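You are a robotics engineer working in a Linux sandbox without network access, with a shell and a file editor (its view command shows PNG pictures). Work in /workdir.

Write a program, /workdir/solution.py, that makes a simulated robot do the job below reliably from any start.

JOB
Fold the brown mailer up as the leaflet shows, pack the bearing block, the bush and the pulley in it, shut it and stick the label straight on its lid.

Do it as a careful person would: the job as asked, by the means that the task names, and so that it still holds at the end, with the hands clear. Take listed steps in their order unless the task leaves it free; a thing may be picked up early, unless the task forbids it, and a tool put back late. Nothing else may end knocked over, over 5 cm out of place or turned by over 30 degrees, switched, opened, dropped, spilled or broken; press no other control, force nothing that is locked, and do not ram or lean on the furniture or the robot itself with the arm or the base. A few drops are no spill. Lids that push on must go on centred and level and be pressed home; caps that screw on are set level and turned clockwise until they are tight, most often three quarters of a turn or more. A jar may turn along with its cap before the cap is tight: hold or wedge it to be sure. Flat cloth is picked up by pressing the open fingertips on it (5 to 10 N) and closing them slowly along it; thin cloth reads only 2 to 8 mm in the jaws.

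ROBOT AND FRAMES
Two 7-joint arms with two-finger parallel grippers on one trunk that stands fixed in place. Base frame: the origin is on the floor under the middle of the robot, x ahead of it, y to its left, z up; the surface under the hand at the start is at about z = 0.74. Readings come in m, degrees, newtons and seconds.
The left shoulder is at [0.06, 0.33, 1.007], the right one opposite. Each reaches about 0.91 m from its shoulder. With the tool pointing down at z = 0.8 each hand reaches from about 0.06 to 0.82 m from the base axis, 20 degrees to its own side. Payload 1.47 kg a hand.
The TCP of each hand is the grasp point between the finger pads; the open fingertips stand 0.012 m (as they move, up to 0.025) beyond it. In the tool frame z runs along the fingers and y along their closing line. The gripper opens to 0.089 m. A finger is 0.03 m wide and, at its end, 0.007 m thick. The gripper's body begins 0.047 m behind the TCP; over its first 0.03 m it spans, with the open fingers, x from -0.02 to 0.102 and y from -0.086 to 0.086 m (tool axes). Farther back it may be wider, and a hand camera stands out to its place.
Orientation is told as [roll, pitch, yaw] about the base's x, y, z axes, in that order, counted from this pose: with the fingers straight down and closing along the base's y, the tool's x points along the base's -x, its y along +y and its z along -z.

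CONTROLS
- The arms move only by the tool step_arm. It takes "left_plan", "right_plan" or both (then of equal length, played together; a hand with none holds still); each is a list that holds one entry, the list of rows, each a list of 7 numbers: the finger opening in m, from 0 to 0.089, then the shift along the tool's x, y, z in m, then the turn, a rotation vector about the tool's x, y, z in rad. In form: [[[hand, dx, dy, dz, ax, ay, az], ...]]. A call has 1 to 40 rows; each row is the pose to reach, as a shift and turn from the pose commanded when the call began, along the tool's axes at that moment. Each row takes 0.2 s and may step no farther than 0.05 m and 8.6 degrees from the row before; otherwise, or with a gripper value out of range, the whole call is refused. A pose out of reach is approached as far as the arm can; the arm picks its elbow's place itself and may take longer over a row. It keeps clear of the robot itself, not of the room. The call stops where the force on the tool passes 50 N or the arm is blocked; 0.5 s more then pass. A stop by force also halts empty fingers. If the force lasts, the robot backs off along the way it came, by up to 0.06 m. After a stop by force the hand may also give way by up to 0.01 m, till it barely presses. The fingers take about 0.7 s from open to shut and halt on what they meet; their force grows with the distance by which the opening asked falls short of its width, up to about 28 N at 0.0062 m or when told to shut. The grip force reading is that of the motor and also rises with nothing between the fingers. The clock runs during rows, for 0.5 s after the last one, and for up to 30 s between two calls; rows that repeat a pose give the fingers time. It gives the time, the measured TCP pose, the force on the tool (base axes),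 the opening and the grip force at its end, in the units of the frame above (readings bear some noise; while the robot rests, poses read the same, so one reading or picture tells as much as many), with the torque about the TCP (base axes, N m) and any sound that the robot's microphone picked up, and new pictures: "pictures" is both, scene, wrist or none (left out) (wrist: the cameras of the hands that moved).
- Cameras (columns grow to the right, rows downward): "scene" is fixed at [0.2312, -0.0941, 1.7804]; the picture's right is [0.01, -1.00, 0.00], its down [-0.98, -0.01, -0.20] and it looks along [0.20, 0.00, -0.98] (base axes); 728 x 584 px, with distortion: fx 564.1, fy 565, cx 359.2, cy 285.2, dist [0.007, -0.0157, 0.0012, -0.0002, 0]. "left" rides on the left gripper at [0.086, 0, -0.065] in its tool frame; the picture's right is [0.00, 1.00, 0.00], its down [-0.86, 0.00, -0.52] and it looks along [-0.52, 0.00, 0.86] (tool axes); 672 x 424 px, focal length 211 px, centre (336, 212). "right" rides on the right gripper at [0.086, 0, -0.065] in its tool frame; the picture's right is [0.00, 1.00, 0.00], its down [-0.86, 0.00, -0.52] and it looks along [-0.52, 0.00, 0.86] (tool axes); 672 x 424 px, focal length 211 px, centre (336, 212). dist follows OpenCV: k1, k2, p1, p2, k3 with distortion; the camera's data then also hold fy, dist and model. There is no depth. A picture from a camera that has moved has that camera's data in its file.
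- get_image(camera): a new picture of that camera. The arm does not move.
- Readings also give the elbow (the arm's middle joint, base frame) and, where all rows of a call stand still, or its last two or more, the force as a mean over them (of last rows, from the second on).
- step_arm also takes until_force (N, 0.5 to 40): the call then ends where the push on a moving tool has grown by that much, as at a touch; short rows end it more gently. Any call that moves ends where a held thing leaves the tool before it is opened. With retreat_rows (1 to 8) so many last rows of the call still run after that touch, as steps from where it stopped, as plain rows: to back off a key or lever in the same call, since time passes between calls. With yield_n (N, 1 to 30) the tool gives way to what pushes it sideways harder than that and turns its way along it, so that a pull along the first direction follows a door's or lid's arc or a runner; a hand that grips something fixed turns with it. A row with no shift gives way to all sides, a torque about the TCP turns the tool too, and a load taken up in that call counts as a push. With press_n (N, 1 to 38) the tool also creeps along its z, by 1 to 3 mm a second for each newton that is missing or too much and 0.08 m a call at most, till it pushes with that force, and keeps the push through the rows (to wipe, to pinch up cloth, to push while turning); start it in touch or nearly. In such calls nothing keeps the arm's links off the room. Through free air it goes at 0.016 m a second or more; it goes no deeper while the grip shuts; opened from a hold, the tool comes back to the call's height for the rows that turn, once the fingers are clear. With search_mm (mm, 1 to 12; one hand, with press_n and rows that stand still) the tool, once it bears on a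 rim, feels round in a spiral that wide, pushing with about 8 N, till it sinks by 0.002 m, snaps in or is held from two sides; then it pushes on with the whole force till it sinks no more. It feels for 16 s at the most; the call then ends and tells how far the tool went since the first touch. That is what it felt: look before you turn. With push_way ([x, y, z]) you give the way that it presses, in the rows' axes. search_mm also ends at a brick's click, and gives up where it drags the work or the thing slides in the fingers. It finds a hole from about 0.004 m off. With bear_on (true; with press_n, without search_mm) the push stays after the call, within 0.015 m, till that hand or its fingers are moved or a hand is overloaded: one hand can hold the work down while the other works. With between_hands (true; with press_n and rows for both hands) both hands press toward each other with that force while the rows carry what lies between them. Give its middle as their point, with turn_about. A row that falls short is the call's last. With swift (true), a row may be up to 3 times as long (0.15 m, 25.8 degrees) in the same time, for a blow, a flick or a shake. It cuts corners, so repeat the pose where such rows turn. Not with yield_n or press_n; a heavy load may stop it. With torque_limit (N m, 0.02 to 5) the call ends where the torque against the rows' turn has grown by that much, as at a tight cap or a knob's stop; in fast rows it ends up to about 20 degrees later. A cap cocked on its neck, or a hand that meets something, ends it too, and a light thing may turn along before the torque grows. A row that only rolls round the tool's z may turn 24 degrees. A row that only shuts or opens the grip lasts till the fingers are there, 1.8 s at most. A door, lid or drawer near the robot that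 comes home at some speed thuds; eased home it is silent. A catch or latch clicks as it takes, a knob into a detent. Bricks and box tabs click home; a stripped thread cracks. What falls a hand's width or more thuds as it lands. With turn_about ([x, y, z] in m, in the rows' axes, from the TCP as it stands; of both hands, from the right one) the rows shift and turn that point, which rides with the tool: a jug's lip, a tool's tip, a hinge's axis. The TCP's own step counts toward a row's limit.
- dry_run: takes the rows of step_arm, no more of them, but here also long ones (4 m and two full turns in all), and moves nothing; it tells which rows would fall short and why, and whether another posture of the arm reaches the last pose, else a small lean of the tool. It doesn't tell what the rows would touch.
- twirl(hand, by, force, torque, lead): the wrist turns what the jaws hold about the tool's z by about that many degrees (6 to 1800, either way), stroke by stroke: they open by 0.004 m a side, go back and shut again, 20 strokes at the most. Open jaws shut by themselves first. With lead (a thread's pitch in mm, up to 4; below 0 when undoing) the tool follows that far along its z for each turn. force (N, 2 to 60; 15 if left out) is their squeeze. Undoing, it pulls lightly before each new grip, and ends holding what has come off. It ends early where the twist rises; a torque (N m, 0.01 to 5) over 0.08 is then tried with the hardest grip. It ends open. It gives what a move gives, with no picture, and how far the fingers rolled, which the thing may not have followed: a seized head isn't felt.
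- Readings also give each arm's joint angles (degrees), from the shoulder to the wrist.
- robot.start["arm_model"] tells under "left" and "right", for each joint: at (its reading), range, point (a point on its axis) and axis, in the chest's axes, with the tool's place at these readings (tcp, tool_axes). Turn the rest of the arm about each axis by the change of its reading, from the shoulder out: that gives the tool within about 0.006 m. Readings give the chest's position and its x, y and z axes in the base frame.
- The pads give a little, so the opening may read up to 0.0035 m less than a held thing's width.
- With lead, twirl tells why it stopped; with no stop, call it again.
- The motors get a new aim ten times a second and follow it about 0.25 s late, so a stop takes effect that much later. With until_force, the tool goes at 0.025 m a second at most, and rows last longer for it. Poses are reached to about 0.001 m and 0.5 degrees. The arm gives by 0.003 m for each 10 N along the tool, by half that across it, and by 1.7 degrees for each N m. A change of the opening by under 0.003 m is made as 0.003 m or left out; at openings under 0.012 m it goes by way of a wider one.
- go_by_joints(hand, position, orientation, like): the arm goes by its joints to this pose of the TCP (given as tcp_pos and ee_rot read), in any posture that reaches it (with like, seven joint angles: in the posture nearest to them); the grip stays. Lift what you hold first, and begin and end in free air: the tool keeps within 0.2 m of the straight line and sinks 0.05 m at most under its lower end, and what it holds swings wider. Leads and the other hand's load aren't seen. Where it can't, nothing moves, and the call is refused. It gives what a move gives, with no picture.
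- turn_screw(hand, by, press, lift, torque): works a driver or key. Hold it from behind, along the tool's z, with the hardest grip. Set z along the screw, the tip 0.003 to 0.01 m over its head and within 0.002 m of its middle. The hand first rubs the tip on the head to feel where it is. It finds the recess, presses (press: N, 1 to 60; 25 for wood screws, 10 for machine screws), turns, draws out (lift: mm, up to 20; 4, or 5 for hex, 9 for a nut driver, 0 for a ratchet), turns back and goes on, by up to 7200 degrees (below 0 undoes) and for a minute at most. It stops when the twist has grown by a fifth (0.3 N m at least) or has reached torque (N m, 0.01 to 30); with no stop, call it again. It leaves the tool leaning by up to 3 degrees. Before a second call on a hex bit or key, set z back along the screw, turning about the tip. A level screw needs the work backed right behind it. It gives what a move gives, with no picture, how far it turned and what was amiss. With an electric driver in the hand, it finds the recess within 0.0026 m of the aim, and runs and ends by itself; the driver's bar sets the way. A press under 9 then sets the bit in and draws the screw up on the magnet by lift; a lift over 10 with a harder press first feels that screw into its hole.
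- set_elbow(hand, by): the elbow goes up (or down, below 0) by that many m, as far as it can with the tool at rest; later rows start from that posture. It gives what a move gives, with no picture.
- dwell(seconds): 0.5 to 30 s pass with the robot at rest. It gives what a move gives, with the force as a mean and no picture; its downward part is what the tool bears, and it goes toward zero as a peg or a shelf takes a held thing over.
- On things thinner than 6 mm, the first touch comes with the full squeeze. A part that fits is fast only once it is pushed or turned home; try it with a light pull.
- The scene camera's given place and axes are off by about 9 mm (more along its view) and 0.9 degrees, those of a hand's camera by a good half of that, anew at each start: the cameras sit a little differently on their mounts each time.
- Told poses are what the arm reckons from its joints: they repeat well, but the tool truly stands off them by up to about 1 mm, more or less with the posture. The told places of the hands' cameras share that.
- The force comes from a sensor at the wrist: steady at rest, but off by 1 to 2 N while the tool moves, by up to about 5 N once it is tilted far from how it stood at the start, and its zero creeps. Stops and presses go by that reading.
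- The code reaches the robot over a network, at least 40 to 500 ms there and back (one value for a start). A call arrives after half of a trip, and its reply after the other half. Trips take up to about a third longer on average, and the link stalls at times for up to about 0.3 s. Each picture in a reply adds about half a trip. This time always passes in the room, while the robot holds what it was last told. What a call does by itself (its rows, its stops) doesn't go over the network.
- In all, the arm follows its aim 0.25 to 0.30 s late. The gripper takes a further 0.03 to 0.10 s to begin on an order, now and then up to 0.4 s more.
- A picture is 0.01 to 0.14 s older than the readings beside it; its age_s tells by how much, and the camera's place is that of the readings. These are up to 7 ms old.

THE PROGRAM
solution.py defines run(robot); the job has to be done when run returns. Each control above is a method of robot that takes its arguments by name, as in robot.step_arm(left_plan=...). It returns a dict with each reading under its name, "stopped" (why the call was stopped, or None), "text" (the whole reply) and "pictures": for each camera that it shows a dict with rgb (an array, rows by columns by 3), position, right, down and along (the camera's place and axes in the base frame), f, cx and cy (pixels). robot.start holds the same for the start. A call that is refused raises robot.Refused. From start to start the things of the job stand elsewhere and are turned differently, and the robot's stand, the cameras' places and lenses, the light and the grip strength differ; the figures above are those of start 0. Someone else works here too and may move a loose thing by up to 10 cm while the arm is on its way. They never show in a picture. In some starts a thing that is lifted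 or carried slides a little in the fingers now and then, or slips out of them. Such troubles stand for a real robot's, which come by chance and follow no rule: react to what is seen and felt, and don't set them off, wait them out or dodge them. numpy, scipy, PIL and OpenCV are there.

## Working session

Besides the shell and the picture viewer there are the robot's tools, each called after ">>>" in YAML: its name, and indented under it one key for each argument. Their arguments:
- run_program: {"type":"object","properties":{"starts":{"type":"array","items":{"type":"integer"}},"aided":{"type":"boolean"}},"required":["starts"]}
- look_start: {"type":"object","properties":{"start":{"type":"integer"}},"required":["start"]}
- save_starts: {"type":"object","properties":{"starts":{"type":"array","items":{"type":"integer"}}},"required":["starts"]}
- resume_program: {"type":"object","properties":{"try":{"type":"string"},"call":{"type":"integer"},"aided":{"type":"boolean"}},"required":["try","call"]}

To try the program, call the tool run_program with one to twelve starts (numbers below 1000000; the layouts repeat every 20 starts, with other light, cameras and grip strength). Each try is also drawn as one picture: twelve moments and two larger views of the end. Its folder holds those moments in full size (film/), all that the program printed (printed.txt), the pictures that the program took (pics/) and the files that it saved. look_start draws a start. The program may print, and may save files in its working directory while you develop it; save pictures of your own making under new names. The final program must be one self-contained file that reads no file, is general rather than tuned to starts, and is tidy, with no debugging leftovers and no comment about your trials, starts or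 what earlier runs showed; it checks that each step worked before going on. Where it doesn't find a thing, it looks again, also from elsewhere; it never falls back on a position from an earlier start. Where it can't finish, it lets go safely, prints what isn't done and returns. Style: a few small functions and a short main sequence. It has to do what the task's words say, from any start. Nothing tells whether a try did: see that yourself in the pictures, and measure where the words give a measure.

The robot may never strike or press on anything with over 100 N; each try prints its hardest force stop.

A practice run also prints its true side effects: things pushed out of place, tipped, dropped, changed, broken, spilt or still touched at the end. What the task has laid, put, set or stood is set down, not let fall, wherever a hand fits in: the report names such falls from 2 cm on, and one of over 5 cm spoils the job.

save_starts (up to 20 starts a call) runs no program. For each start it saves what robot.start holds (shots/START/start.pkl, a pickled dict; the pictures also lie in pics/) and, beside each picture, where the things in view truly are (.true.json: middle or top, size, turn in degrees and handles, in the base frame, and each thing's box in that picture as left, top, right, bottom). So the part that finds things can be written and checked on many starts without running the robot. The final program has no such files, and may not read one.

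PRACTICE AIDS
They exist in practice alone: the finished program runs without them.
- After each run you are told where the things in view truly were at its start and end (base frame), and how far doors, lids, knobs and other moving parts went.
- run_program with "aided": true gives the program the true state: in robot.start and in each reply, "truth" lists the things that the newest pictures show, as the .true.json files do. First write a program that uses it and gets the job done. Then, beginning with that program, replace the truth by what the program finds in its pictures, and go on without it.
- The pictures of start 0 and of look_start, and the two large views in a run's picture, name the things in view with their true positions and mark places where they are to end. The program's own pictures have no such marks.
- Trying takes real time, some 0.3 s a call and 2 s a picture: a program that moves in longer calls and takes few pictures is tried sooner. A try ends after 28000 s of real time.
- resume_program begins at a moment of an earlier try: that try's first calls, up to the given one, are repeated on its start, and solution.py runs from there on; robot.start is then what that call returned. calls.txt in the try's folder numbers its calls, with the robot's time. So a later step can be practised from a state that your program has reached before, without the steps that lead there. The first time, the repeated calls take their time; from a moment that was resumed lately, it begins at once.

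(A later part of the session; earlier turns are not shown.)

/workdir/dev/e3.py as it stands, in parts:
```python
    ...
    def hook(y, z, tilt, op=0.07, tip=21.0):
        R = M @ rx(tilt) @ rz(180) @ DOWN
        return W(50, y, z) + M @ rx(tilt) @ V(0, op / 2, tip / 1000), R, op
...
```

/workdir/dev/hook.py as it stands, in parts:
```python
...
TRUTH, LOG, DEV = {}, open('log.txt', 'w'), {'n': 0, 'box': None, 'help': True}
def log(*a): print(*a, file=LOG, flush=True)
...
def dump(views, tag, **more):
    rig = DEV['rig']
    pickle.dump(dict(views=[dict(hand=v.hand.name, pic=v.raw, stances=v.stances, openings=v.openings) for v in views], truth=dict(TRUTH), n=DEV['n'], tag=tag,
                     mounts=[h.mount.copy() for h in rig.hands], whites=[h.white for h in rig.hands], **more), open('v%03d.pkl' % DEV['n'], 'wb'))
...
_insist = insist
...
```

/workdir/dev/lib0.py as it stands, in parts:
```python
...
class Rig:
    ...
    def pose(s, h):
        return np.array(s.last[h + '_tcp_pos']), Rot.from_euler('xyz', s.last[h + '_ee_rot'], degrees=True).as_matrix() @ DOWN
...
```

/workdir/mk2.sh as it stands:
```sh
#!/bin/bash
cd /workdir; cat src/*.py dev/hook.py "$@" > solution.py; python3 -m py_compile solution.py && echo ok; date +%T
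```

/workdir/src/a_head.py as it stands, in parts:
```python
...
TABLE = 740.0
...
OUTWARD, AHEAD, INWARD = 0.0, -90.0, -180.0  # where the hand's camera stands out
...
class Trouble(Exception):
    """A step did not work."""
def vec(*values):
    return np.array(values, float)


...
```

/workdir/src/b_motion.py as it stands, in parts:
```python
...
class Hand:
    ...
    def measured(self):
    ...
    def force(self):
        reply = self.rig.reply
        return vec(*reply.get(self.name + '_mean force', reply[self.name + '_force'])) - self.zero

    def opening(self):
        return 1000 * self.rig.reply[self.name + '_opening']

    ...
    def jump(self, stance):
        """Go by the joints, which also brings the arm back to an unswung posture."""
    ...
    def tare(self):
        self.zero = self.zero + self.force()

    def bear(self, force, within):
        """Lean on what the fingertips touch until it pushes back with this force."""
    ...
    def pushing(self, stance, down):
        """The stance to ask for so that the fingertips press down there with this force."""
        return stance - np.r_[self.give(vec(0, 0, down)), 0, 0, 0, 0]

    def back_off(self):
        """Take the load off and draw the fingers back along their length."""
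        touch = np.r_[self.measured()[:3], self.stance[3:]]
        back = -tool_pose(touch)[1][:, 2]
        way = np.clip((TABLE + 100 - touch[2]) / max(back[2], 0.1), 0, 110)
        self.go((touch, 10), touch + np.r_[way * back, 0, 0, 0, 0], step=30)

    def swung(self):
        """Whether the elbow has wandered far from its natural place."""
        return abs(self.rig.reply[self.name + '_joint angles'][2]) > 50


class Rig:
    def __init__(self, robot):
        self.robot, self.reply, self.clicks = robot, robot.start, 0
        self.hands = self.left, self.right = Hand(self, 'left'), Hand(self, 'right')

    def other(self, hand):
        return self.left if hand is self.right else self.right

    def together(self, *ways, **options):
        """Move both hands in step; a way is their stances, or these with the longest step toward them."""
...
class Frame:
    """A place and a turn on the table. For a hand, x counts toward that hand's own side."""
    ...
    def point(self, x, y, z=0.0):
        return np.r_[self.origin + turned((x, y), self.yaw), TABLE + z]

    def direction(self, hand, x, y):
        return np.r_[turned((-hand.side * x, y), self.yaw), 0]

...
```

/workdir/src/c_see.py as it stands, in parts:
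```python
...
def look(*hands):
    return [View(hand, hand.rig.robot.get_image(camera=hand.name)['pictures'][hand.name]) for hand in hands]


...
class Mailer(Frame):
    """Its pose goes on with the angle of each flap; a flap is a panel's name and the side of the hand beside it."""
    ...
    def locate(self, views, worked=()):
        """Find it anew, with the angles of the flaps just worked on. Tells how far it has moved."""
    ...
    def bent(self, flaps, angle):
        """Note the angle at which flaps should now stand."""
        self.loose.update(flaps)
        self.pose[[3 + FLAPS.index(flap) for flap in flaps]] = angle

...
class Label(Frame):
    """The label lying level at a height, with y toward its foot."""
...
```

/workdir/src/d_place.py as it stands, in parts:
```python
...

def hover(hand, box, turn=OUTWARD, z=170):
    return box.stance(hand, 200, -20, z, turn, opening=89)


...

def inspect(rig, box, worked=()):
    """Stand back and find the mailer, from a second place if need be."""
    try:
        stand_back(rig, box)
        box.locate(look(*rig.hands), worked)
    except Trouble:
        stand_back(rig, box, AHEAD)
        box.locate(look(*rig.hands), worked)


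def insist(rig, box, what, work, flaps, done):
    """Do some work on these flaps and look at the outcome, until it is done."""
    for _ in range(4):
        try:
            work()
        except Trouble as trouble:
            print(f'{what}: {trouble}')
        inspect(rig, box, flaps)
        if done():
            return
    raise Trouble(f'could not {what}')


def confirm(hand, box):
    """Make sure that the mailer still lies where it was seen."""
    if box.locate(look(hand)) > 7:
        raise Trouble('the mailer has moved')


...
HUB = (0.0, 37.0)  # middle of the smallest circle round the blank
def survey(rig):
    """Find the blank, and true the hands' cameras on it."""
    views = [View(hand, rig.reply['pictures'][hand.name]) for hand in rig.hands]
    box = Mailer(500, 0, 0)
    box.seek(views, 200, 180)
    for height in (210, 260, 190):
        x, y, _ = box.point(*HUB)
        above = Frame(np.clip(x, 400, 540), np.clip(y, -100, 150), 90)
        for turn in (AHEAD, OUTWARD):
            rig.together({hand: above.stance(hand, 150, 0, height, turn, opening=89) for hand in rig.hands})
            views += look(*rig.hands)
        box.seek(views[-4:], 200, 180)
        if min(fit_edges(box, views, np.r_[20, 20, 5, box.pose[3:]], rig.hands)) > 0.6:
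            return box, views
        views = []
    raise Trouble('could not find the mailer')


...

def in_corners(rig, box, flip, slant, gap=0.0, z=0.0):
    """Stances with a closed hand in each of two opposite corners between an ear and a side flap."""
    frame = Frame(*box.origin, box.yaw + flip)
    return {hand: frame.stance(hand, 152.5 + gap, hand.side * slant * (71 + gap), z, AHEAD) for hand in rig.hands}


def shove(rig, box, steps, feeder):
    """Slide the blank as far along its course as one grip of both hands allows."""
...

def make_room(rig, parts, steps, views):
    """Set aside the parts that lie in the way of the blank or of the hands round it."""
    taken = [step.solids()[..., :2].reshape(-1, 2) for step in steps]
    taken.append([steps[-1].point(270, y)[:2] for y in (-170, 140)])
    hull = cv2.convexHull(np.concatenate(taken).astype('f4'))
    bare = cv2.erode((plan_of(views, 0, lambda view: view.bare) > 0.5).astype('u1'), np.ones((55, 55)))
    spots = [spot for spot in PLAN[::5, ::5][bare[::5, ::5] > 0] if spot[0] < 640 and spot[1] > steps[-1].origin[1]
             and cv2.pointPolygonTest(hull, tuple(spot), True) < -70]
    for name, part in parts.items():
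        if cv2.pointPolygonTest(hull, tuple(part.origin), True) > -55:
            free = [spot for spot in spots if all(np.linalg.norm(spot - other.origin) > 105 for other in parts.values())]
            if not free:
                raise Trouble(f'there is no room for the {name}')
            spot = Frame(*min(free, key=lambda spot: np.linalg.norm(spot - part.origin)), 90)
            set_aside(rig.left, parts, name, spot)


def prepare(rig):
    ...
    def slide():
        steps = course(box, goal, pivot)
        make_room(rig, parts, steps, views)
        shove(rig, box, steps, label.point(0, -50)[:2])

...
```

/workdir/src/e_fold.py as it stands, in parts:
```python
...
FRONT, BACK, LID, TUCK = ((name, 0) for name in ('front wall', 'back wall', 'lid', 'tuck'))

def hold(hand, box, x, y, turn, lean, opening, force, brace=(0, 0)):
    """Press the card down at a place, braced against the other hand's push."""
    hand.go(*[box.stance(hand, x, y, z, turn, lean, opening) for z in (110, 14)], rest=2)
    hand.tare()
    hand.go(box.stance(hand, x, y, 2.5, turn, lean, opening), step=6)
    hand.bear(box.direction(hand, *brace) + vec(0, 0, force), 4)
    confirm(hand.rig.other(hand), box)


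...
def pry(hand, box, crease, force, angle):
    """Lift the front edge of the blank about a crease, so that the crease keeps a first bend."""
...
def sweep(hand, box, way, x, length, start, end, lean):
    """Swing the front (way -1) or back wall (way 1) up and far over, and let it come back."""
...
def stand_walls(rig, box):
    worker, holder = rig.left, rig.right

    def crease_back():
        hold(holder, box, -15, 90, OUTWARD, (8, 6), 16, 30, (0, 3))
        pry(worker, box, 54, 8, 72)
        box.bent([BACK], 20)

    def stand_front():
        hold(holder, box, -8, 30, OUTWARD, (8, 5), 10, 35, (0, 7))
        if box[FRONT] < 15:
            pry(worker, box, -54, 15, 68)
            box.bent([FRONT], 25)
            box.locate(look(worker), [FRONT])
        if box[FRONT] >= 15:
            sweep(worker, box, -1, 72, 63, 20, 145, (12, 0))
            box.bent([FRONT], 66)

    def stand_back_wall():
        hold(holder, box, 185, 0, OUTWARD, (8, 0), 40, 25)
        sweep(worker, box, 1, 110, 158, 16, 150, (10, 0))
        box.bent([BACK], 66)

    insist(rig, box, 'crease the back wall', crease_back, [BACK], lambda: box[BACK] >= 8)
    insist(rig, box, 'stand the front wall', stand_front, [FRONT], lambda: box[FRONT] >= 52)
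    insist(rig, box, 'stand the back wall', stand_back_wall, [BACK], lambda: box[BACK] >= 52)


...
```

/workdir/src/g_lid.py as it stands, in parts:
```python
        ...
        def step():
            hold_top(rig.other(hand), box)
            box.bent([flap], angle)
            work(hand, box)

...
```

```bash
cd /workdir; cat src/f_pack.py src/g_lid.py src/h_label.py src/i_main.py dev/hook.py
```

```text
# ---------------------------------------------------------------- handling the parts

PARTS = {  # colour, width in the jaws, where along it they grip, their place in the mailer and their lean there
    'bearing block': ('blue', 38, -9, (50, -6), (-9, -5)),
    'bush': ('brass', 31, 0, (0, 23), (0, -18)),
    'pulley': ('red', 49, 0, (-45, -9), (9, -3)),
}
GRIP_HEIGHT = 4.5


def grip_frame(parts, name):
    """The frame to grip a part in: across the block, and for a round part clear of its neighbours."""
    part = parts[name]
    if name == 'bearing block':
        return part

    def room(frame):
        return min(75, *[np.linalg.norm(frame.point(x, 0)[:2] - other.origin)
                         for x in (-45, 45) for other in parts.values() if other is not part])

    return max((Frame(*part.origin, yaw) for yaw in (90, 60, 120, 30, 150, 0)), key=room)


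def holds(hand, name):
    return abs(hand.opening() - PARTS[name][1]) < 4


def pick(hand, parts, name):
    """Find a part where it now lies, grip it and lift it clear of the others."""
    _, width, along, _, lean = PARTS[name]

    def stance(z, opening=width + 30):
        return grip_frame(parts, name).stance(hand, 0, along, z, AHEAD, (0, lean[1]), opening)

    for _ in range(7):
        hand.go(hand.shifted(z=max(0, TABLE + 120 - hand.stance[2])), stance(120, 89), rest=2)
        expected = parts[name]
        parts[name] = find_part(look(hand), name) or scout(hand, name, lambda views: find_part(views, name))
        if np.linalg.norm(parts[name].origin - expected.origin) > 20:
            continue
        hand.go(stance(60), stance(26), rest=1)
        if hand.go(stance(GRIP_HEIGHT), step=6, until_force=5):
            continue
        hand.go(hand.shifted(opening=width - 9))
        if holds(hand, name):
            hand.go(hand.shifted(z=30), step=15, rest=1)
        if holds(hand, name):
            return
        hand.go(hand.shifted(opening=width + 30))
    raise Trouble(f'could not pick up the {name}')


def set_down(hand, name, stance):
    """Lower the part until it touches and let go; stance(z, opening) is the way down."""
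    width = PARTS[name][1]
    hand.go(stance(GRIP_HEIGHT + 14, width - 9), step=20, rest=1)
    if not holds(hand, name):
        raise Trouble(f'the {name} slipped out')
    hand.go(stance(GRIP_HEIGHT - 2, width - 9), step=4, until_force=3)
    hand.go(hand.shifted(opening=width + 7))
    hand.go(stance(60, width + 7), stance(100, width + 7))


def set_aside(hand, parts, name, spot):
    _, _, along, _, lean = PARTS[name]

    def stance(z, opening):
        return spot.stance(hand, 0, along, z, AHEAD, (0, lean[1]), opening)

    pick(hand, parts, name)
    hand.go(stance(35, hand.stance[6]), step=30)
    parts[name] = spot
    set_down(hand, name, stance)


def in_mailer(box, part):
    return part is not None and (np.abs(box.local(part.origin)) < (85, 50)).all()


def pack_part(rig, box, parts, name):
    hand = rig.left
    _, width, along, (x, y), lean = PARTS[name]

    def stance(z, opening):
        return box.stance(hand, x + lean[0] * z / 114, y - max(z - 75, 0), z + 3, AHEAD, lean, opening)

    def work():
        hand.go(hover(hand, box, AHEAD, 140))
        pick(hand, parts, name)
        hand.go(*[box.stance(hand, 175, y - 25, z, AHEAD, (0, lean[1]), width - 9) for z in (35, 85)], stance(80, width - 9), step=30, rest=1)
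        confirm(rig.right, box)
        set_down(hand, name, stance)

    def packed():
        rig.left.go(box.stance(hand, 60, -30, 170, OUTWARD, opening=89), rest=2)
        parts[name] = find_part(look(*rig.hands), name, 14) or parts[name]
        return in_mailer(box, parts[name])

    insist(rig, box, f'pack the {name}', work, [], packed)


# ---------------------------------------------------------------- shutting the lid

def hold_top(hand, box):
    """Hold the mailer down by the top of a side wall, clear of the lid and its wings."""
    def stance(z, force=0):
        return hand.pushing(box.padded(hand, 96.5, z, 24, 40, -1), force)

    hand.go(box.stance(hand, 200, 0, 150, AHEAD, (20, 0), 24), box.stance(hand, 150, 0, 110, AHEAD, (40, 0), 24), stance(76), rest=1)
    hand.go(stance(66), stance(65.5, 20), step=5, rest=2)
    confirm(hand.rig.other(hand), box)


def bend_tuck(hand, box):
    """Take the tuck between the fingers from the side and turn it forward about its crease."""
    def stance(angle, x=62, opening=5):
        cos, sin = heading(angle)
        return box.centred(hand, x, 52 - 33 * sin, 169 + 33 * cos, INWARD + angle, (90, 0), opening)

    hand.go(hover(hand, box, INWARD, 220), stance(0, 150, 36), stance(0, 62, 36), stance(0), rest=2)
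    hand.go(*[stance(angle) for angle in np.linspace(0, 120, 16)[1:]], rest=2)
    hand.go(*[stance(angle) for angle in np.linspace(120, 63, 5)[1:]], stance(63, 62, 24), stance(63, 170, 24))


def bend_wing(hand, box):
    """Push the wing round from behind and pinch it flat against the lid."""
    def stance(angle, out=0.0, behind=0.0):
        cos, sin = heading(angle)
        pad = 52.5 - 40 * sin + 1.5 * cos + np.interp(angle, (0, 40, 80, 100, 150, 180), (13, 8, 7, 0, 0, 2))
        opening = np.interp(angle, (100, 150, 180), (56, 27, 0))
        return box.centred(hand, 93 + 40 * cos + 1.5 * sin + out, pad + opening / 2 + behind, 108 + out / 2, INWARD, (60, 0), opening)

    hand.go(hover(hand, box, INWARD, 200), stance(0, 60, 12), stance(0, 0, 12), rest=1)
    hand.go(*[stance(angle) for angle in np.linspace(0, 180, 21)], step=12, rest=2)
    hand.go(*[stance(angle) for angle in (150, 130, 110, 90, 75)], stance(75, 70), step=25)


def on_lid(lid, along, under):
    """Where (y, z) a point of the lid is, counted from its crease, when it is shut by this angle."""
    cos, sin = heading(lid)
    return vec(54 - along * sin - under * cos, 64.5 + along * cos - under * sin)


def close_lid(hand, box):
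    """Bring the lid down with one finger, pinch the tuck in behind the front wall with the other and press it home."""
    def behind(lid, lean, opening, up=0.0):
        y, z = on_lid(lid, 76.5, -1.5 - up) + opening / 2 * heading(lean) * (-1, 1)
        return box.centred(hand, 0, y, z, OUTWARD, (0, lean), opening)

    def pinch(lid, tuck):
        cos, sin = heading(tuck)
        gap = on_lid(lid, 104.5 + 30 * cos + 1.5 * sin, 30 * sin - 1.5 * cos) - on_lid(lid, 76.5, -1.5)
        return behind(lid, np.degrees(np.arctan2(gap[1], -gap[0])), np.linalg.norm(gap))

    start = behind(np.clip(box[LID] - 5, 0, 45), 20, 89, 8)
    hand.go(hover(hand, box, OUTWARD, 245), start + vec(0, 0, 90, 0, 0, 0, 0), start, rest=1)
    for ways in ([behind(lid, 20, 89) for lid in np.linspace(np.clip(box[LID] - 5, 0, 45), 50, 6)],
                 [behind(50, 20, 60)] + [pinch(50, tuck) for tuck in (60, 75, 90, 102, 112)],
                 [pinch(56, 112), pinch(62, 111), pinch(67, 107)],
                 [behind(68, 10, 50), behind(75, 20, 45, 1), behind(82, 20, 45, 2)],
                 [behind(90, 20, 45, 2), behind(93, 20, 45, 2)]):
        hand.go(*ways, step=10, rest=2)
    hand.go(behind(90, 20, 45, 60), step=20)


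def shut(rig, box):
    def bend(hand, flap, work, angle, least):
        def step():
            hold_top(rig.other(hand), box)
            box.bent([flap], angle)
            work(hand, box)

        insist(rig, box, f'bend the {flap[0]}', step, [flap], lambda: box[flap] >= least)

    def close():
        hold_top(rig.right, box)
        close_lid(rig.left, box)
        box.bent([LID, TUCK], 90)

    bend(rig.right, TUCK, bend_tuck, 60, 40)
    for hand in (rig.right, rig.left):
        bend(hand, ('wing', hand.side), bend_wing, 93, 78)
    insist(rig, box, 'shut the lid', close, [LID, TUCK], lambda: box[LID] > 85 and box[TUCK] > 80)
    box.locked(list(box.loose))


# ---------------------------------------------------------------- the label

LID_TOP = 65.5
LABEL_PLACE = 18.5  # along the mailer
PINCH = (25.0, 27.5)  # where the fingertips take the label: toward the hand's side, and toward its foot
LABEL_LEAN = 55.0


def label_hand(rig, label):
    """The hand whose wrist is most at ease at its end of the label."""
    def strain(hand):
        return abs(np.linalg.norm(label.point(-hand.side * 246, 28, 247) - np.r_[hand.shoulder, 1007]) - 480)

    return min(rig.hands, key=strain)


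def take_label(rig, label, edge):
    """Pinch the label by the corner that stands out over the feeder, and peel it off."""
    def stance(x, z, opening=0, y=PINCH[1]):
        return label.centred(hand, x, y, z, AHEAD, (LABEL_LEAN, 0), opening)

    rig.right.go(label.stance(rig.right, 0, 10, 190, AHEAD, opening=89), rest=2)
    label = find_label(look(rig.right), edge) or scout(rig.right, 'label', lambda views: find_label(views, edge))
    hand = label_hand(rig, label)
    if hand is rig.left:
        rig.right.go(label.stance(rig.right, 200, 0, 200, OUTWARD, opening=89))
    hand.go(stance(70, 190, 30), stance(70, 82, 30), (stance(PINCH[0], 75, 30), 12), rest=2)
    hand.go(stance(PINCH[0], 75))
    hand.go((stance(PINCH[0], 85), 3), (stance(PINCH[0], 110, 0, 35), 5), (stance(PINCH[0], 170, 0, 35), 15))
    return hand


def lay_label(hand, box):
    """Land the label's far edge on the lid, pin it with the other hand and lay the rest down."""
    other = hand.rig.other(hand)
    middle = -hand.side * LABEL_PLACE

    def arc(angle, out=0.0, opening=0):
        x, z = vec(middle - 45, LID_TOP) + 68 * heading(angle)
        return box.centred(hand, x + out, PINCH[1], z + out / 5, AHEAD, (LABEL_LEAN, 0), opening)

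    def pin(z):
        return box.stance(other, 33 - middle, 0, z, AHEAD, (10, 0))

    other.go(box.stance(other, 150, -20, 170, AHEAD, opening=89))
    hand.go(arc(55) + vec(0, 0, 50, 0, 0, 0, 0), step=20, rest=1)
    hand.go(arc(55), step=10, rest=2)
    look(other)
    hand.go(arc(40), arc(28), arc(18), step=4, rest=1)
    other.go(pin(130), pin(LID_TOP + 12), rest=1)
    other.go(pin(LID_TOP - 6), step=3, until_force=6)
    other.go(other.shifted(z=-2), step=2)
    hand.go(arc(8), step=4, rest=1)
    hand.go(arc(9, 0, 10), rest=1)
    hand.go(arc(9, 20, 10), arc(9, 40, 10), step=4)
    hand.go(box.stance(hand, 150, 0, 140, AHEAD, (LABEL_LEAN, 0), 10), hover(hand, box))
    other.back_off()


def press_label(hand, box):
    """Press the label on all over."""
    for x in (33, 16, 0, -16, -33):
        for y in (-16, 16):
            def stance(z):
                return box.stance(hand, x - hand.side * LABEL_PLACE, y, z, AHEAD)

            hand.go(stance(LID_TOP + 12), rest=1)
            hand.go(stance(LID_TOP - 6), step=3, until_force=6)
            hand.go(stance(LID_TOP + 12))


def stick_label(rig, box, label, edge):
    hand = take_label(rig, label, edge)
    lay_label(hand, box)
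    rig.right.go(hover(rig.right, box))
    press_label(rig.left, box)
    inspect(rig, box)


# ---------------------------------------------------------------- the job

def run(robot):
    rig = Rig(robot)
    box, parts, label, edge = prepare(rig)
    fold(rig, box)
    for name in PARTS:
        pack_part(rig, box, parts, name)
    shut(rig, box)
    stick_label(rig, box, label, edge)


# ================================================================ development hooks
import sys, pickle, traceback
np.set_printoptions(precision=1, suppress=True, linewidth=200)
TRUTH, LOG, DEV = {}, open('log.txt', 'w'), {'n': 0, 'box': None, 'help': True}
def log(*a): print(*a, file=LOG, flush=True)
def say(*a): print(*a); log(*a)
def note(o):
    for t in o.get('truth') or []: TRUTH[t['name']] = dict(t, stamp=o.get('time', DEV['rig'].reply['time']), n=DEV['n'])
def true_frame():
    m = TRUTH['brown mailer']; y = [m['yaw']]
    for n, t in TRUTH.items():
        if n.endswith(('front wall', 'back wall', 'outer wall')) and t['n'] == m['n']:
            y.append(m['yaw'] + wrap(np.degrees(np.arctan2(t['axis'][1], t['axis'][0])) - m['yaw'], 90))
    return Frame(*(1000 * vec(*m['centre'][:2])), float(np.mean(y[1:] or y)))
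def true_name(flap):
    return 'brown mailer ' + {0: '', 1: 'left ', -1: 'right '}[flap[1]] + {'ridge': 'wall top', 'tuck': 'tuck flap', 'wing': 'lid wing'}.get(flap[0], flap[0])
def short(flap): return ''.join(w[0] for w in flap[0].split()) + {0: '', 1: 'R', -1: 'L'}[flap[1]]
def true_angles(recent=2):
    return {f: TRUTH[true_name(f)]['now'] for f in FLAPS if true_name(f) in TRUTH and 'now' in TRUTH[true_name(f)] and TRUTH[true_name(f)]['n'] >= DEV['n'] - recent}
def where():
    names = [f.name for f in traceback.extract_stack()][::-1]
    return '<'.join([n for n in names if n not in ('where', 'go', 'play', 'together', 'call', '<lambda>', '<listcomp>', 'work', 'step', 'locate_', 'insist', 'insist_', 'wrapped')][:2])
class Spy:
    def __init__(self, robot): self.robot, self.start, self.Refused = robot, robot.start, robot.Refused
    def __getattr__(self, name):
        def call(**kw):
            o = getattr(self.robot, name)(**kw); DEV['n'] += 1; note(o)
            if name == 'get_image': DEV.setdefault('pics', []).append(DEV['n'])
            return o
        return call
_play = Rig.play
def play(self, plans, **kw):
    try: return _play(self, plans, **kw)
    finally:
        o = self.reply; box = DEV['box']
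        extra = [e for e in o['text'].split('chest axes')[1].split('\n')[1:] if e.strip() and not e.startswith(('pictures', 'truth', 'stops so far')) and 'joints allow' not in e and 'as much as was asked' not in e]
        for h in plans:
            m = h.measured(); F = h.force(); s = vec(-h.side, 1); b = box or Frame(0, 0, 0); q = o[h.name + '_joint angles']
            log('%d t=%.0f %s %s tip %s %.1f err %s F %s %.1f op %.1f q3 %.0f q7 %.0f' % (DEV['n'], o['time'], where(), h.name[0], (b.local(m[:2]) * s), m[2] - TABLE, np.r_[turned((m - h.stance)[:2], -b.yaw) * s, (m - h.stance)[2]], turned(F[:2], -b.yaw) * s, F[2], h.opening(), q[2], q[6]), ' | '.join(extra)[:200])
Rig.play = play
def dump(views, tag, **more):
    rig = DEV['rig']
    pickle.dump(dict(views=[dict(hand=v.hand.name, pic=v.raw, stances=v.stances, openings=v.openings) for v in views], truth=dict(TRUTH), n=DEV['n'], tag=tag,
                     mounts=[h.mount.copy() for h in rig.hands], whites=[h.white for h in rig.hands], **more), open('v%03d.pkl' % DEV['n'], 'wb'))
_init = View.__init__
def init(self, hand, picture):
    _init(self, hand, picture)
    self.raw = dict({k: v for k, v in picture.items() if k != 'rgb'}, png=cv2.imencode('.png', picture['rgb'])[1].tobytes())
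    self.stances = [h.stance.copy() for h in hand.rig.hands]; self.openings = [h.opening() for h in hand.rig.hands]
View.__init__ = init
_fit = fit_edges
def fit_edges(thing, views, spread, hands=()):
    DEV['share'] = r = _fit(thing, views, spread, hands)
    if hands:
        dump(views, 'survey', pose=thing.pose.copy()); DEV['box'] = thing
        if TRUTH: t = true_frame(); say('survey err', thing.origin - t.origin, '%.1f' % wrap(thing.yaw - t.yaw), np.round(r, 2).tolist(), *[h.mount for h in hands])
    return r
_locate = Mailer.locate
def locate_(self, views, worked=()):
    dump(views, where(), pose=self.pose.copy(), loose=set(self.loose), worked=list(worked))
    before = self.solids()[0]; fail = None
    try: moved = _locate(self, views, worked)
    except Trouble as e: fail = e
    line = '%d t=%.0f LOOK %s %s' % (DEV['n'], DEV['rig'].reply['time'], where(), np.round(DEV['share'], 2).tolist())
    if not TRUTH:
        log(line, self.pose)
        if fail: raise fail
        return moved
    t = true_frame(); A = true_angles(); err = np.r_[t.local(self.origin), wrap(self.yaw - t.yaw)]
    bad = fail or np.abs(err[:2]).max() > 2.5 or abs(err[2]) > 1.3 or any(abs(self[f] - A[f]) > 10 for f in worked if f in A)
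    (say if bad else log)(line, 'BAD' if bad else '', 'at', t.pose, 'tilt', TRUTH['brown mailer']['tilt'], 'err', err, ' '.join('%s=%.0f/%.0f' % (short(f), self[f], A.get(f, -99)) for f in FLAPS if f in self.loose or abs(A.get(f, self[f]) - self[f]) > 3))
    if bad and DEV['help']:
        self.pose[:3] = t.pose
        for f in A:
            if f in self.loose: self.pose[3 + FLAPS.index(f)] = A[f]
        return np.linalg.norm(self.solids()[0] - before, axis=1).max()
    if fail: raise fail
    return moved
Mailer.locate = locate_
_find_part = find_part
def find_part(views, name, z=8.0):
    f = _find_part(views, name, z); dump(views, 'part', name=name, z=z)
    if name in TRUTH:
        t = TRUTH[name]; c = 1000 * vec(*t['centre'])
        log('%d PART %s %s true %s tilt %s' % (DEV['n'], where(), name, c, t['tilt']), 'inbox', DEV['box'].local(c[:2]), 'err', None if f is None else np.r_[f.origin - c[:2], wrap(f.yaw - t['yaw'] - 90, 180)])
    return f
_find_label = find_label
def find_label(views, edge):
    f = _find_label(views, edge); dump(views, 'label', edge=edge)
    if 'label' in TRUTH:
        t = TRUTH['label']; c = 1000 * vec(*t['centre'])
        log('%d LABEL edge %.0f true %s' % (DEV['n'], edge, c), np.round(DEV['share'], 2).tolist(), 'err', None if f is None else np.r_[f.origin - c[:2], wrap(f.yaw - t['yaw'], 180)])
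    return f
_insist = insist
def insist(rig, box, what, *rest):
    DEV.setdefault('steps', []).append('%s@%d' % (what.split()[-2][:3] + what.split()[-1][:4], DEV['n']))
    log('=====', what, DEV['n']); pickle.dump(dict(pose=box.pose, loose=box.loose, mounts=[h.mount for h in rig.hands], whites=[h.white for h in rig.hands], parts={n: p.pose for n, p in DEV.get('parts', {}).items()}), open('s%03d.pkl' % DEV['n'], 'wb'))
    return _insist(rig, box, what, *rest)
_Rig = Rig.__init__
def rig_init(self, robot):
    DEV['rig'] = self; _Rig(self, robot); note(robot.start)
Rig.__init__ = rig_init
_run = run
def report():
    say('steps', ' '.join(DEV.get('steps', [])), 'end@%d' % DEV['n'])
    if TRUTH and 'label' in TRUTH:
        b = true_frame(); t = TRUTH['label']
        say('label', b.local(1000 * vec(*t['centre'][:2])), 'yaw %.0f' % wrap(t['yaw'] - b.yaw, 180), t['foot_top_z'])
def run(robot):
    try: _run(Spy(robot))
    except Exception: say(''.join(traceback.format_exc().splitlines(True)[-5:]))
    report()
```

```bash
cd /workdir; python3 - <<'E'
import re
p='src/d_place.py'; s=open(p).read()
a=s.index('def hover('); b=s.index('def inspect(')
s=s[:a]+'''def above(x, y):
    """A frame square to the robot, as near to this place as both hands easily come."""
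    return Frame(np.clip(x, 400, 550), np.clip(y, -100, 150), 90)


def hover(hand, box, turn=OUTWARD, z=170):
    return above(*box.origin).stance(hand, 200, -20, z, turn, opening=89)


def stand_back(rig, box, turn=OUTWARD):
    """Take both hands off the mailer, the one that bears least first, to where they see it."""
    for hand in sorted(rig.hands, key=lambda hand: hand.force()[2]):
        if hand.stance[2] < TABLE + 100:
            hand.back_off()
    rig.together({hand: np.r_[hover(hand, box, turn)[:6], hand.stance[6]] for hand in rig.hands},
                 {hand: hover(hand, box, turn) for hand in rig.hands})
    for hand in rig.hands:
        if hand.astray():
            hand.jump(hand.stance)
        hand.tare()


'''+s[b:]
s=s.replace('''def insist(rig, box, what, work, flaps, done):
    """Do some work on these flaps and look at the outcome, until it is done."""
    for _ in range(4):''','''def insist(rig, box, what, work, flaps, done):
    """Do some work on these flaps and look at the outcome, until it is done."""
    for _ in range(5):''')
s=s.replace('''def confirm(hand, box):
    """Make sure that the mailer still lies where it was seen."""
    if box.locate(look(hand)) > 7:''','''def confirm(hand, box, worked=()):
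    """Make sure that the mailer still lies where it was seen."""
    if box.locate(look(hand), worked) > 7:''')
s=s.replace('''        x, y, _ = box.point(*HUB)
        above = Frame(np.clip(x, 400, 540), np.clip(y, -100, 150), 90)
        for turn in (AHEAD, OUTWARD):
            rig.together({hand: above.stance(hand, 150, 0, height, turn, opening=89) for hand in rig.hands})''','''        middle = above(*box.point(*HUB)[:2])
        for turn in (AHEAD, OUTWARD):
            rig.together({hand: middle.stance(hand, 150, 0, height, turn, opening=89) for hand in rig.hands})''')
a=s.index('def in_corners('); b=s.index('def make_room(')
s=s[:a]+'''def drag(rig, box, steps):
    """Press both hands on the blank and slide it along its course, as far as the wrists allow."""
    def stances(step, z, force=0):
        grip = Frame(*step.point(*HUB)[:2], 90 + step.yaw - (steps[0].yaw + steps[-1].yaw) / 2)
        return {hand: hand.pushing(grip.stance(hand, 100, 0, z, AHEAD), force) for hand in rig.hands}

    steps = [step for step in steps if abs(step.yaw - box.yaw) < 95]
    rig.together(stances(box, 130))
    confirm(rig.left, box)
    rig.together(stances(box, 12), (stances(box, 3, 9), 5), *[stances(step, 3, 9) for step in steps + steps[-1:]],
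                 (stances(steps[-1], 8), 6), stances(steps[-1], 130))
    box.pose[:3] = steps[-1].pose[:3]


'''+s[b:]
s=s.replace("shove(rig, box, steps, label.point(0, -50)[:2])","drag(rig, box, steps)")
open(p,'w').write(s)

p='src/b_motion.py'; s=open(p).read()
a=s.index('    def swung('); b=s.index('class Rig')
s=s[:a]+'''    def astray(self):
        """Whether the elbow has wandered far from its natural place, or the tool from its stance."""
        return abs(self.rig.reply[self.name + '_joint angles'][2]) > 50 or np.abs(self.measured() - self.stance).max() > 1.5


'''+s[b:]
s=s.replace('''        """Take the load off and draw the fingers back along their length."""
        touch = np.r_[self.measured()[:3], self.stance[3:]]
''','''        """Take the load off, let go and draw the fingers back along their length."""
        touch = np.r_[self.measured()[:3], self.stance[3:]]
        touch[6] = max(touch[6], self.opening() + 9 * (self.opening() > touch[6] + 1))
''')
open(p,'w').write(s)

p='src/e_fold.py'; s=open(p).read()
s=s.replace("def hold(hand, box, x, y, turn, lean, opening, force, brace=(0, 0)):","def hold(hand, box, x, y, turn, lean, opening, force, brace=(0, 0), worked=()):")
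s=s.replace('''    hand.bear(box.direction(hand, *brace) + vec(0, 0, force), 4)
    confirm(hand.rig.other(hand), box)''','''    hand.bear(box.direction(hand, *brace) + vec(0, 0, force), 4)
    confirm(hand.rig.other(hand), box, worked)''')
a=s.index('    def crease_back():'); b=s.index('    def stand_back_wall')
s=s[:a]+'''    def stand_front():
        if box[BACK] < 8:
            hold(holder, box, -15, 90, OUTWARD, (8, 6), 16, 30, (0, 3))
            pry(worker, box, 54, 8, 72)
            box.bent([BACK], 20)
            holder.back_off()
        hold(holder, box, -8, 30, OUTWARD, (8, 5), 10, 35, (0, 7), [BACK])
        if box[BACK] < 8:
            raise Trouble('the back wall kept no bend')
        if box[FRONT] < 15:
            pry(worker, box, -54, 15, 68)
            box.bent([FRONT], 25)
            confirm(worker, box, [FRONT])
        if box[FRONT] >= 15:
            sweep(worker, box, -1, 72, 63, 20, 145, (12, 0))
            box.bent([FRONT], 66)

'''+s[b:]
s=s.replace('''    insist(rig, box, 'crease the back wall', crease_back, [BACK], lambda: box[BACK] >= 8)
    insist(rig, box, 'stand the front wall', stand_front, [FRONT], lambda''','''    insist(rig, box, 'stand the front wall', stand_front, [FRONT, BACK], lambda''')
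open(p,'w').write(s)

p='dev/hook.py'; s=open(p).read()
a=s.index('_insist = insist'); b=s.index('_Rig = Rig.__init__')
s=s[:a]+'''_insist = insist
RESUME = None
DEV['k'] = 0
def insist(rig, box, what, *rest):
    DEV['k'] += 1
    if RESUME and DEV['k'] < RESUME['k']: return
    if RESUME and DEV['k'] == RESUME['k']:
        box.pose[:] = RESUME['pose']; box.loose = set(RESUME['loose']); DEV['n'] = RESUME['n']; rig.clicks = RESUME['clicks']
        for h, (mount, white, stance, zero) in zip(rig.hands, RESUME['hands']): h.mount, h.white, h.stance, h.zero = mount, white, stance, zero
    DEV.setdefault('steps', []).append('%s@%d' % (what.split()[-2][:3] + what.split()[-1][:4], DEV['n']))
    log('=====', what, DEV['n'])
    if 'things' in DEV:
        parts, label, edge = DEV['things']
        pickle.dump(dict(k=DEV['k'], n=DEV['n'], pose=box.pose, loose=box.loose, clicks=rig.clicks, hands=[(h.mount, h.white, h.stance, h.zero) for h in rig.hands],
                         parts={n: p.pose for n, p in parts.items()}, label=label.pose, edge=edge, truth=dict(TRUTH)), open('s%03d.pkl' % DEV['n'], 'wb'))
    return _insist(rig, box, what, *rest)
_prepare = prepare
def prepare(rig):
    if RESUME:
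        DEV['k'] = 1; DEV['box'] = Mailer(0, 0, 0)
        r = DEV['box'], {n: Frame(*p) for n, p in RESUME['parts'].items()}, Label(*RESUME['label'], 75.5), RESUME['edge']
        if rig.reply.get('truth') is not None or AIDED: TRUTH.update(RESUME['truth'])
    else: r = _prepare(rig)
    DEV['things'] = r[1:]
    return r
'''+s[b:]
open(p,'w').write(s)
open('mk3.sh','w').write('''#!/bin/bash
# usage: mk3.sh runs/NNN_startS/sNNN.pkl [extra files]
cd /workdir; f=$1; shift
python3 -c "import base64,sys; print('import base64; AIDED = True; RESUME = pickle.loads(base64.b64decode(%r))' % base64.b64encode(open(sys.argv[1],'rb').read()))" $f > /tmp/res.py
./mk2.sh /tmp/res.py "$@"
''')
E
chmod +x mk3.sh; ./mk2.sh; ls runs | tail -4; head -12 runs/071_start3/calls.txt | cut -c1-150; head -12 runs/071_start3/log.txt | cut -c1-150; cat tab.py
```

```text
ok
11:18:43
068_start16
069_start16
071_start16
071_start3
1 7.9 s step_arm
2 8.0 s get_image
3 8.1 s get_image
4 9.8 s step_arm
5 9.8 s get_image
6 10.0 s get_image
7 20.1 s step_arm
8 20.2 s get_image
9 21.7 s step_arm
10 23.2 s step_arm
11 24.0 s step_arm
12 25.2 s step_arm
1 t=8 survey<prepare l tip [417.   80.8] 210.2 err [ 0.1 -0.3  0.2] F [-0.3 -0.1] 0.1 op 88.8 q3 8 q7 34 
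1 t=8 survey<prepare r tip [-416.7 -219. ] 210.2 err [ 0.2 -0.1  0.2] F [ 0.1 -0.1] 0.1 op 88.8 q3 -24 q7 25 
4 t=10 survey<prepare l tip [417.   81.3] 210.3 err [0.1 0.2 0.3] F [-0.2 -0.1] 0.0 op 88.8 q3 12 q7 124 
4 t=10 survey<prepare r tip [-416.8 -219.3] 209.9 err [ 0.1 -0.4 -0.1] F [0.2 0.1] 0.0 op 88.8 q3 -12 q7 111 
survey err [-0.1  0.2] 0.2 [0.85, 0.89, 0.75, 0.71, 0.86, 0.86] [-0.5  7.3 -0.3 -0.1  0.2 -0.4] [-0.3 -2.1 -7.1 -0.2  0.3 -0.1]
6 LABEL edge 224 true [ 448. -363.  815.] [0.0, 0.55, 0.0, 0.41, 0.24, 0.44] err [0.6 0.1 0. ]
6 PART find_part<prepare bearing block true [295. 192. 748.] tilt 0 inbox [-253.1 -108.1] err [-0.6  1.3 -0.2]
6 PART find_part<prepare bush true [443. 233. 748.] tilt 0 inbox [-303.9   36.8] err [-1. -2. 77.]
6 PART find_part<prepare pulley true [587. 106. 748.] tilt 0 inbox [-186.8  189. ] err [ 1.   1.5 73.2]
===== slide the blank into place 6
7 t=20 pick<set_aside l tip [-251.7  -99.8] 121.4 err [0.1 0.4 0.1] F [-0.1 -0.1] -0.1 op 88.8 q3 -6 q7 11 
8 PART find_part<pick bearing block true [295. 192. 748.] tilt 0 inbox [-253.1 -108.1] err [-2.4  0.4  0.6]
import json,pickle,glob
import numpy as np
for s in range(20):
    T={}
    for f in glob.glob(f'shots/{s}/pics/*.true.json'):
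        for t in json.load(open(f))['things']: T[t['name']]=t
    d=pickle.load(open(f'shots/{s}/start.pkl','rb'))
    def f(n):
        t=T.get(n)
        return '-' if not t else f"{t['centre']} {t['yaw']:.0f}"
    print(s,'M',f('brown mailer'),T.get('brown mailer',{}).get('size'),T.get('brown mailer inside',{}).get('size'),'| B',f('bearing block'),'| u',f('bush'),'| P',f('pulley'),'| L',f('label'),'| F',f('label feeder'))
    print('    ',d['left_tcp_pos'],d['right_tcp_pos'],d['chest position'],d['pictures']['scene']['position'],d['pictures']['scene']['f'],d['pictures']['left']['f'],d['pictures']['right']['f'],d['pictures']['left']['rgb'].shape, [T[n]['size'] for n in ('bearing block','bush','pulley','label') if n in T])
names=set()
for f in glob.glob('shots/*/pics/*.true.json'):
    for t in json.load(open(f))['things']: names.add(t['name'])
print(names)
```

```bash
cd /workdir; python3 - <<'E'
p='src/b_motion.py'; s=open(p).read()
s=s.replace('''        touch[6] = max(touch[6], self.opening() + 9 * (self.opening() > touch[6] + 1))
''','''        touch[6] = max(touch[6], 18 * (self.opening() > 1.5))
''')
open(p,'w').write(s)
E
./mk2.sh
```

```text
ok
11:18:59
```

>>> run_program:
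  starts: [16,3]
  aided: true

```text
start 16: the program ran to its end; ended at 773 s after 317 calls; force stops 1, the hardest at 50 N; side effects: none; picture: runs/072_start16/film.png
truly, at the start (base frame, m): brown mailer middle [0.513, 0.027, 0.741], turned 136.0 degrees; bearing block middle [0.321, 0.324, 0.748], turned 22.0 degrees; brown mailer inside top [0.51, 0.024, 0.743], turned 136.0 degrees; bush middle [0.435, 0.433, 0.748], turned 132.0 degrees; pulley middle [0.582, 0.345, 0.748], turned -136.0 degrees; label middle [0.416, -0.36, 0.815], turned -90.0 degrees; brown mailer left back ear middle [0.54, -0.116, 0.741], turned to 0.0 degrees (shut 90.0, open 0.0); brown mailer back wall middle [0.454, -0.035, 0.741], turned to -0.0 degrees (shut 90.0, open 0.0); brown mailer left lid wing middle [0.475, -0.171, 0.741], turned to 0.0 degrees (shut 90.0, open 0.0); brown mailer lid middle [0.396, -0.095, 0.741], turned to -0.0 degrees (shut 90.0, open 0.0); brown mailer left outer wall middle [0.607, -0.063, 0.741], turned to -0.0 degrees (shut 90.0, open 0.0); brown mailer left wall top middle [0.632, -0.087, 0.741], turned to 0.0 degrees (shut 90.0, open 0.0); brown mailer left inner wall middle [0.657, -0.111, 0.741], turned to 0.0 degrees (shut 90.0, open 0.0); brown mailer tuck flap middle [0.34, -0.153, 0.741], turned to -0.0 degrees (shut 90.0, open 0.0); brown mailer left front ear middle [0.657, 0.006, 0.741], turned to -0.0 degrees (shut 90.0, open 0.0); brown mailer right inner wall middle [0.369, 0.165, 0.741], turned to 0.0 degrees (shut 90.0, open 0.0)
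truly, at the end (base frame, m): brown mailer middle [0.483, 0.018, 0.741], turned 92.0 degrees; brown mailer inside top [0.479, 0.018, 0.743], turned 92.0 degrees; bush middle [0.435, 0.433, 0.748], turned 132.0 degrees; pulley middle [0.582, 0.345, 0.748], turned -136.0 degrees; label middle [0.416, -0.36, 0.815], turned -90.0 degrees; brown mailer left lid wing middle [0.43, -0.094, 0.857], turned to -1.0 degrees (shut 90.0, open 0.0); brown mailer right lid wing middle [0.421, 0.126, 0.857], turned to 0.3 degrees (shut 90.0, open 0.0); brown mailer right wall top middle [0.479, 0.114, 0.805], turned to 86.6 degrees (shut 90.0, open 0.0); brown mailer left inner wall middle [0.491, -0.177, 0.759], turned to 16.5 degrees (shut 90.0, open 0.0); brown mailer right outer wall middle [0.479, 0.117, 0.773], turned to 89.6 degrees (shut 90.0, open 0.0); brown mailer left front ear middle [0.518, -0.081, 0.772], turned to 75.5 degrees (shut 90.0, open 0.0); brown mailer left back ear middle [0.453, -0.091, 0.772], turned to 57.2 degrees (shut 90.0, open 0.0); brown mailer left wall top middle [0.49, -0.146, 0.744], turned to 10.2 degrees (shut 90.0, open 0.0); brown mailer right front ear middle [0.509, 0.115, 0.772], turned to 89.5 degrees (shut 90.0, open 0.0); brown mailer right inner wall middle [0.479, 0.11, 0.774], turned to 92.7 degrees (shut 90.0, open 0.0); brown mailer right back ear middle [0.448, 0.112, 0.772], turned to 89.5 degrees (shut 90.0, open 0.0)
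truly, parts that move: brown mailer left back ear turns from 90 (shut) to 0 (open) degrees: 0 at the start, -3.3 to 140.8 on the way, 57.2 at the end; brown mailer back wall turns from 90 (shut) to 0 (open) degrees: -0 at the start, -0 to 88.5 on the way, 88.1 at the end; brown mailer left lid wing turns from 90 (shut) to 0 (open) degrees: 0 at the start, -1.8 to 0.8 on the way, -1 at the end; brown mailer lid turns from 90 (shut) to 0 (open) degrees: -0 at the start, -0.1 to 14.9 on the way, 0.7 at the end; brown mailer left outer wall turns from 90 (shut) to 0 (open) degrees: -0 at the start, -1.1 to 3.3 on the way, 1.5 at the end; brown mailer left wall top turns from 90 (shut) to 0 (open) degrees: 0 at the start, -0.6 to 21.2 on the way, 10.2 at the end; brown mailer left inner wall turns from 90 (shut) to 0 (open) degrees: 0 at the start, -0.5 to 42.2 on the way, 16.5 at the end; brown mailer tuck flap turns from 90 (shut) to 0 (open) degrees: -0 at the start, -0 to -0 on the way, -0 at the end
survey err [-0.3 -0.3] -0.2 [0.93, 0.88, 0.87, 0.86, 0.9, 0.85] [ 3.9 -0.5 10.2 -0.  -0.3 -0.2] [ 1.4  3.3 -2.7  0.1 -0.3  0.3]
slide the blank into place: the arm was stopped: stopped in row 21 (left hand): the force on the tool passed its limit at 50 N (the readings are from after the stop); the commanded pose is now the measured one
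71 t=146 LOOK inspect<stand_walls [0.3, 0.4] BAD at [466.   19.   93.1] tilt 25 err [1.1 1.  1.1] fw=91/71 bw=-3/-99
lock a side wall: the tabs did not click
lock a side wall: the tabs did not click
lock a side wall: the tabs did not click
262 t=624 LOOK inspect<close_side [0.82, 0.86] BAD at [477.   18.   92.9] tilt 0 err [-0.1  0.3  0.2] fw=91/-99 bw=88/-99 feR=54/76 beR=57/57 owR=5/-99 rR=-2/10 rL=90/83 iwR=22/16 iwL=90/96
lock a side wall: the tabs did not click
289 t=696 LOOK inspect<close_side [0.81, 0.88] BAD at [480.   18.   92.9] tilt 0 err [ 0.4  0.1 -0.2] fw=91/-99 bw=88/-99 feR=73/76 beR=56/57 owR=5/-99 rR=-1/10 rL=90/84 iwR=23/16 iwL=90/96
lock a side wall: the tabs did not click
317 t=772 LOOK inspect<close_side [0.76, 0.86] BAD at [483.   18.   92.3] tilt 0 err [0.5 0.1 0.2] fw=90/-99 bw=89/-99 feR=73/76 beR=55/57 owR=5/-99 rR=-1/10 rL=90/87 iwR=23/16
  File "solution.py", line 1301, in insist
    return _insist(rig, box, what, *rest)
  File "solution.py", line 586, in insist
    raise Trouble(f'could not {what}')
<run_path>.Trouble: could not lock a side wall

steps intplac@6 frowall@37 bacwall@71 earin@82 earin@97 sidwall@112 sidwall@150 end@317
label [-375.    82.1] yaw -2 [0.815, 0.816]

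start 3: the program ran to its end; ended at 128 s after 71 calls; force stops 3, the hardest at 50 N; side effects: none; picture: runs/072_start3/film.png
truly, at the start (base frame, m): brown mailer middle [0.386, -0.068, 0.741], turned -94.0 degrees; bearing block middle [0.295, 0.192, 0.748], turned 160.0 degrees; brown mailer inside top [0.39, -0.068, 0.743], turned -94.0 degrees; bush middle [0.443, 0.233, 0.748], turned -167.0 degrees; pulley middle [0.587, 0.106, 0.748], turned 22.0 degrees; label middle [0.448, -0.363, 0.815], turned -109.0 degrees; brown mailer left inner wall middle [0.399, 0.131, 0.741], turned to 0.0 degrees (shut 90.0, open 0.0); brown mailer left wall top middle [0.397, 0.097, 0.741], turned to 0.0 degrees (shut 90.0, open 0.0); brown mailer left outer wall middle [0.394, 0.062, 0.741], turned to -0.0 degrees (shut 90.0, open 0.0); brown mailer right back ear middle [0.462, -0.192, 0.741], turned to 0.0 degrees (shut 90.0, open 0.0); brown mailer right outer wall middle [0.377, -0.198, 0.741], turned to -0.0 degrees (shut 90.0, open 0.0); brown mailer right wall top middle [0.375, -0.232, 0.741], turned to 0.0 degrees (shut 90.0, open 0.0); brown mailer left back ear middle [0.478, 0.045, 0.741], turned to 0.0 degrees (shut 90.0, open 0.0); brown mailer right inner wall middle [0.373, -0.266, 0.741], turned to 0.0 degrees (shut 90.0, open 0.0); brown mailer left front ear middle [0.31, 0.056, 0.741], turned to -0.0 degrees (shut 90.0, open 0.0); brown mailer right lid wing middle [0.548, -0.189, 0.741], turned to 0.0 degrees (shut 90.0, open 0.0)
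truly, at the end (base frame, m): brown mailer middle [0.398, 0.051, 0.742], turned -150.0 degrees; bearing block middle [0.283, 0.35, 0.748], turned 180.0 degrees; brown mailer inside top [0.4, 0.047, 0.743], turned -150.0 degrees; bush middle [0.435, 0.382, 0.748], turned -162.0 degrees; pulley middle [0.592, 0.37, 0.748], turned 22.0 degrees; label middle [0.448, -0.363, 0.815], turned -109.0 degrees; brown mailer right lid wing middle [0.388, -0.151, 0.742], turned to 0.4 degrees (shut 90.0, open 0.0); brown mailer left front ear middle [0.459, 0.183, 0.742], turned to 0.2 degrees (shut 90.0, open 0.0); brown mailer lid middle [0.483, -0.096, 0.741], turned to 0.1 degrees (shut 90.0, open 0.0); brown mailer tuck flap middle [0.523, -0.166, 0.742], turned to 0.4 degrees (shut 90.0, open 0.0); brown mailer right back ear middle [0.337, -0.082, 0.742], turned to 0.5 degrees (shut 90.0, open 0.0); brown mailer back wall middle [0.441, -0.024, 0.742], turned to -0.1 degrees (shut 90.0, open 0.0); brown mailer front wall middle [0.356, 0.124, 0.742], turned to 0.0 degrees (shut 90.0, open 0.0); brown mailer left outer wall middle [0.511, 0.116, 0.742], turned to 0.0 degrees (shut 90.0, open 0.0); brown mailer left wall top middle [0.541, 0.133, 0.742], turned to 0.8 degrees (shut 90.0, open 0.0); brown mailer left inner wall middle [0.571, 0.15, 0.742], turned to 0.1 degrees (shut 90.0, open 0.0)
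truly, parts that move: brown mailer left inner wall turns from 90 (shut) to 0 (open) degrees: 0 at the start, 0 to 0.1 on the way, 0.1 at the end; brown mailer left wall top turns from 90 (shut) to 0 (open) degrees: 0 at the start, 0 to 1.1 on the way, 0.8 at the end; brown mailer left outer wall turns from 90 (shut) to 0 (open) degrees: -0 at the start, -0 to -0 on the way, 0 at the end; brown mailer right back ear turns from 90 (shut) to 0 (open) degrees: 0 at the start, 0 to 0.5 on the way, 0.5 at the end; brown mailer right outer wall turns from 90 (shut) to 0 (open) degrees: -0 at the start, -0 to -0 on the way, 0 at the end; brown mailer right wall top turns from 90 (shut) to 0 (open) degrees: 0 at the start, 0 to 0 on the way, -0 at the end; brown mailer left back ear turns from 90 (shut) to 0 (open) degrees: 0 at the start, 0 to 0.5 on the way, 0.5 at the end; brown mailer right inner wall turns from 90 (shut) to 0 (open) degrees: 0 at the start, 0 to 0 on the way, 0 at the end
survey err [-0.1  0.2] 0.2 [0.85, 0.89, 0.74, 0.71, 0.87, 0.86] [-0.5  7.2 -0.3 -0.1  0.2 -0.4] [-0.3 -2.  -7.1 -0.2  0.3 -0.1]
slide the blank into place: the bush slipped out
slide the blank into place: the arm was stopped: stopped in row 11 (left hand): the force on the tool passed its limit at 50 N (the readings are from after the stop); the commanded pose is now the measured one
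slide the blank into place: the arm was stopped: stopped in row 11 (left hand): the force on the tool passed its limit at 50 N (the readings are from after the stop); the commanded pose is now the measured one
slide the blank into place: the arm was stopped: stopped in row 10 (left hand): the force on the tool passed its limit at 50 N (the readings are from after the stop); the commanded pose is now the measured one
  File "solution.py", line 1301, in insist
    return _insist(rig, box, what, *rest)
  File "solution.py", line 586, in insist
    raise Trouble(f'could not {what}')
<run_path>.Trouble: could not slide the blank into place

steps intplac@6 end@71
label [162.9 383.9] yaw 41 [0.815, 0.816]
```

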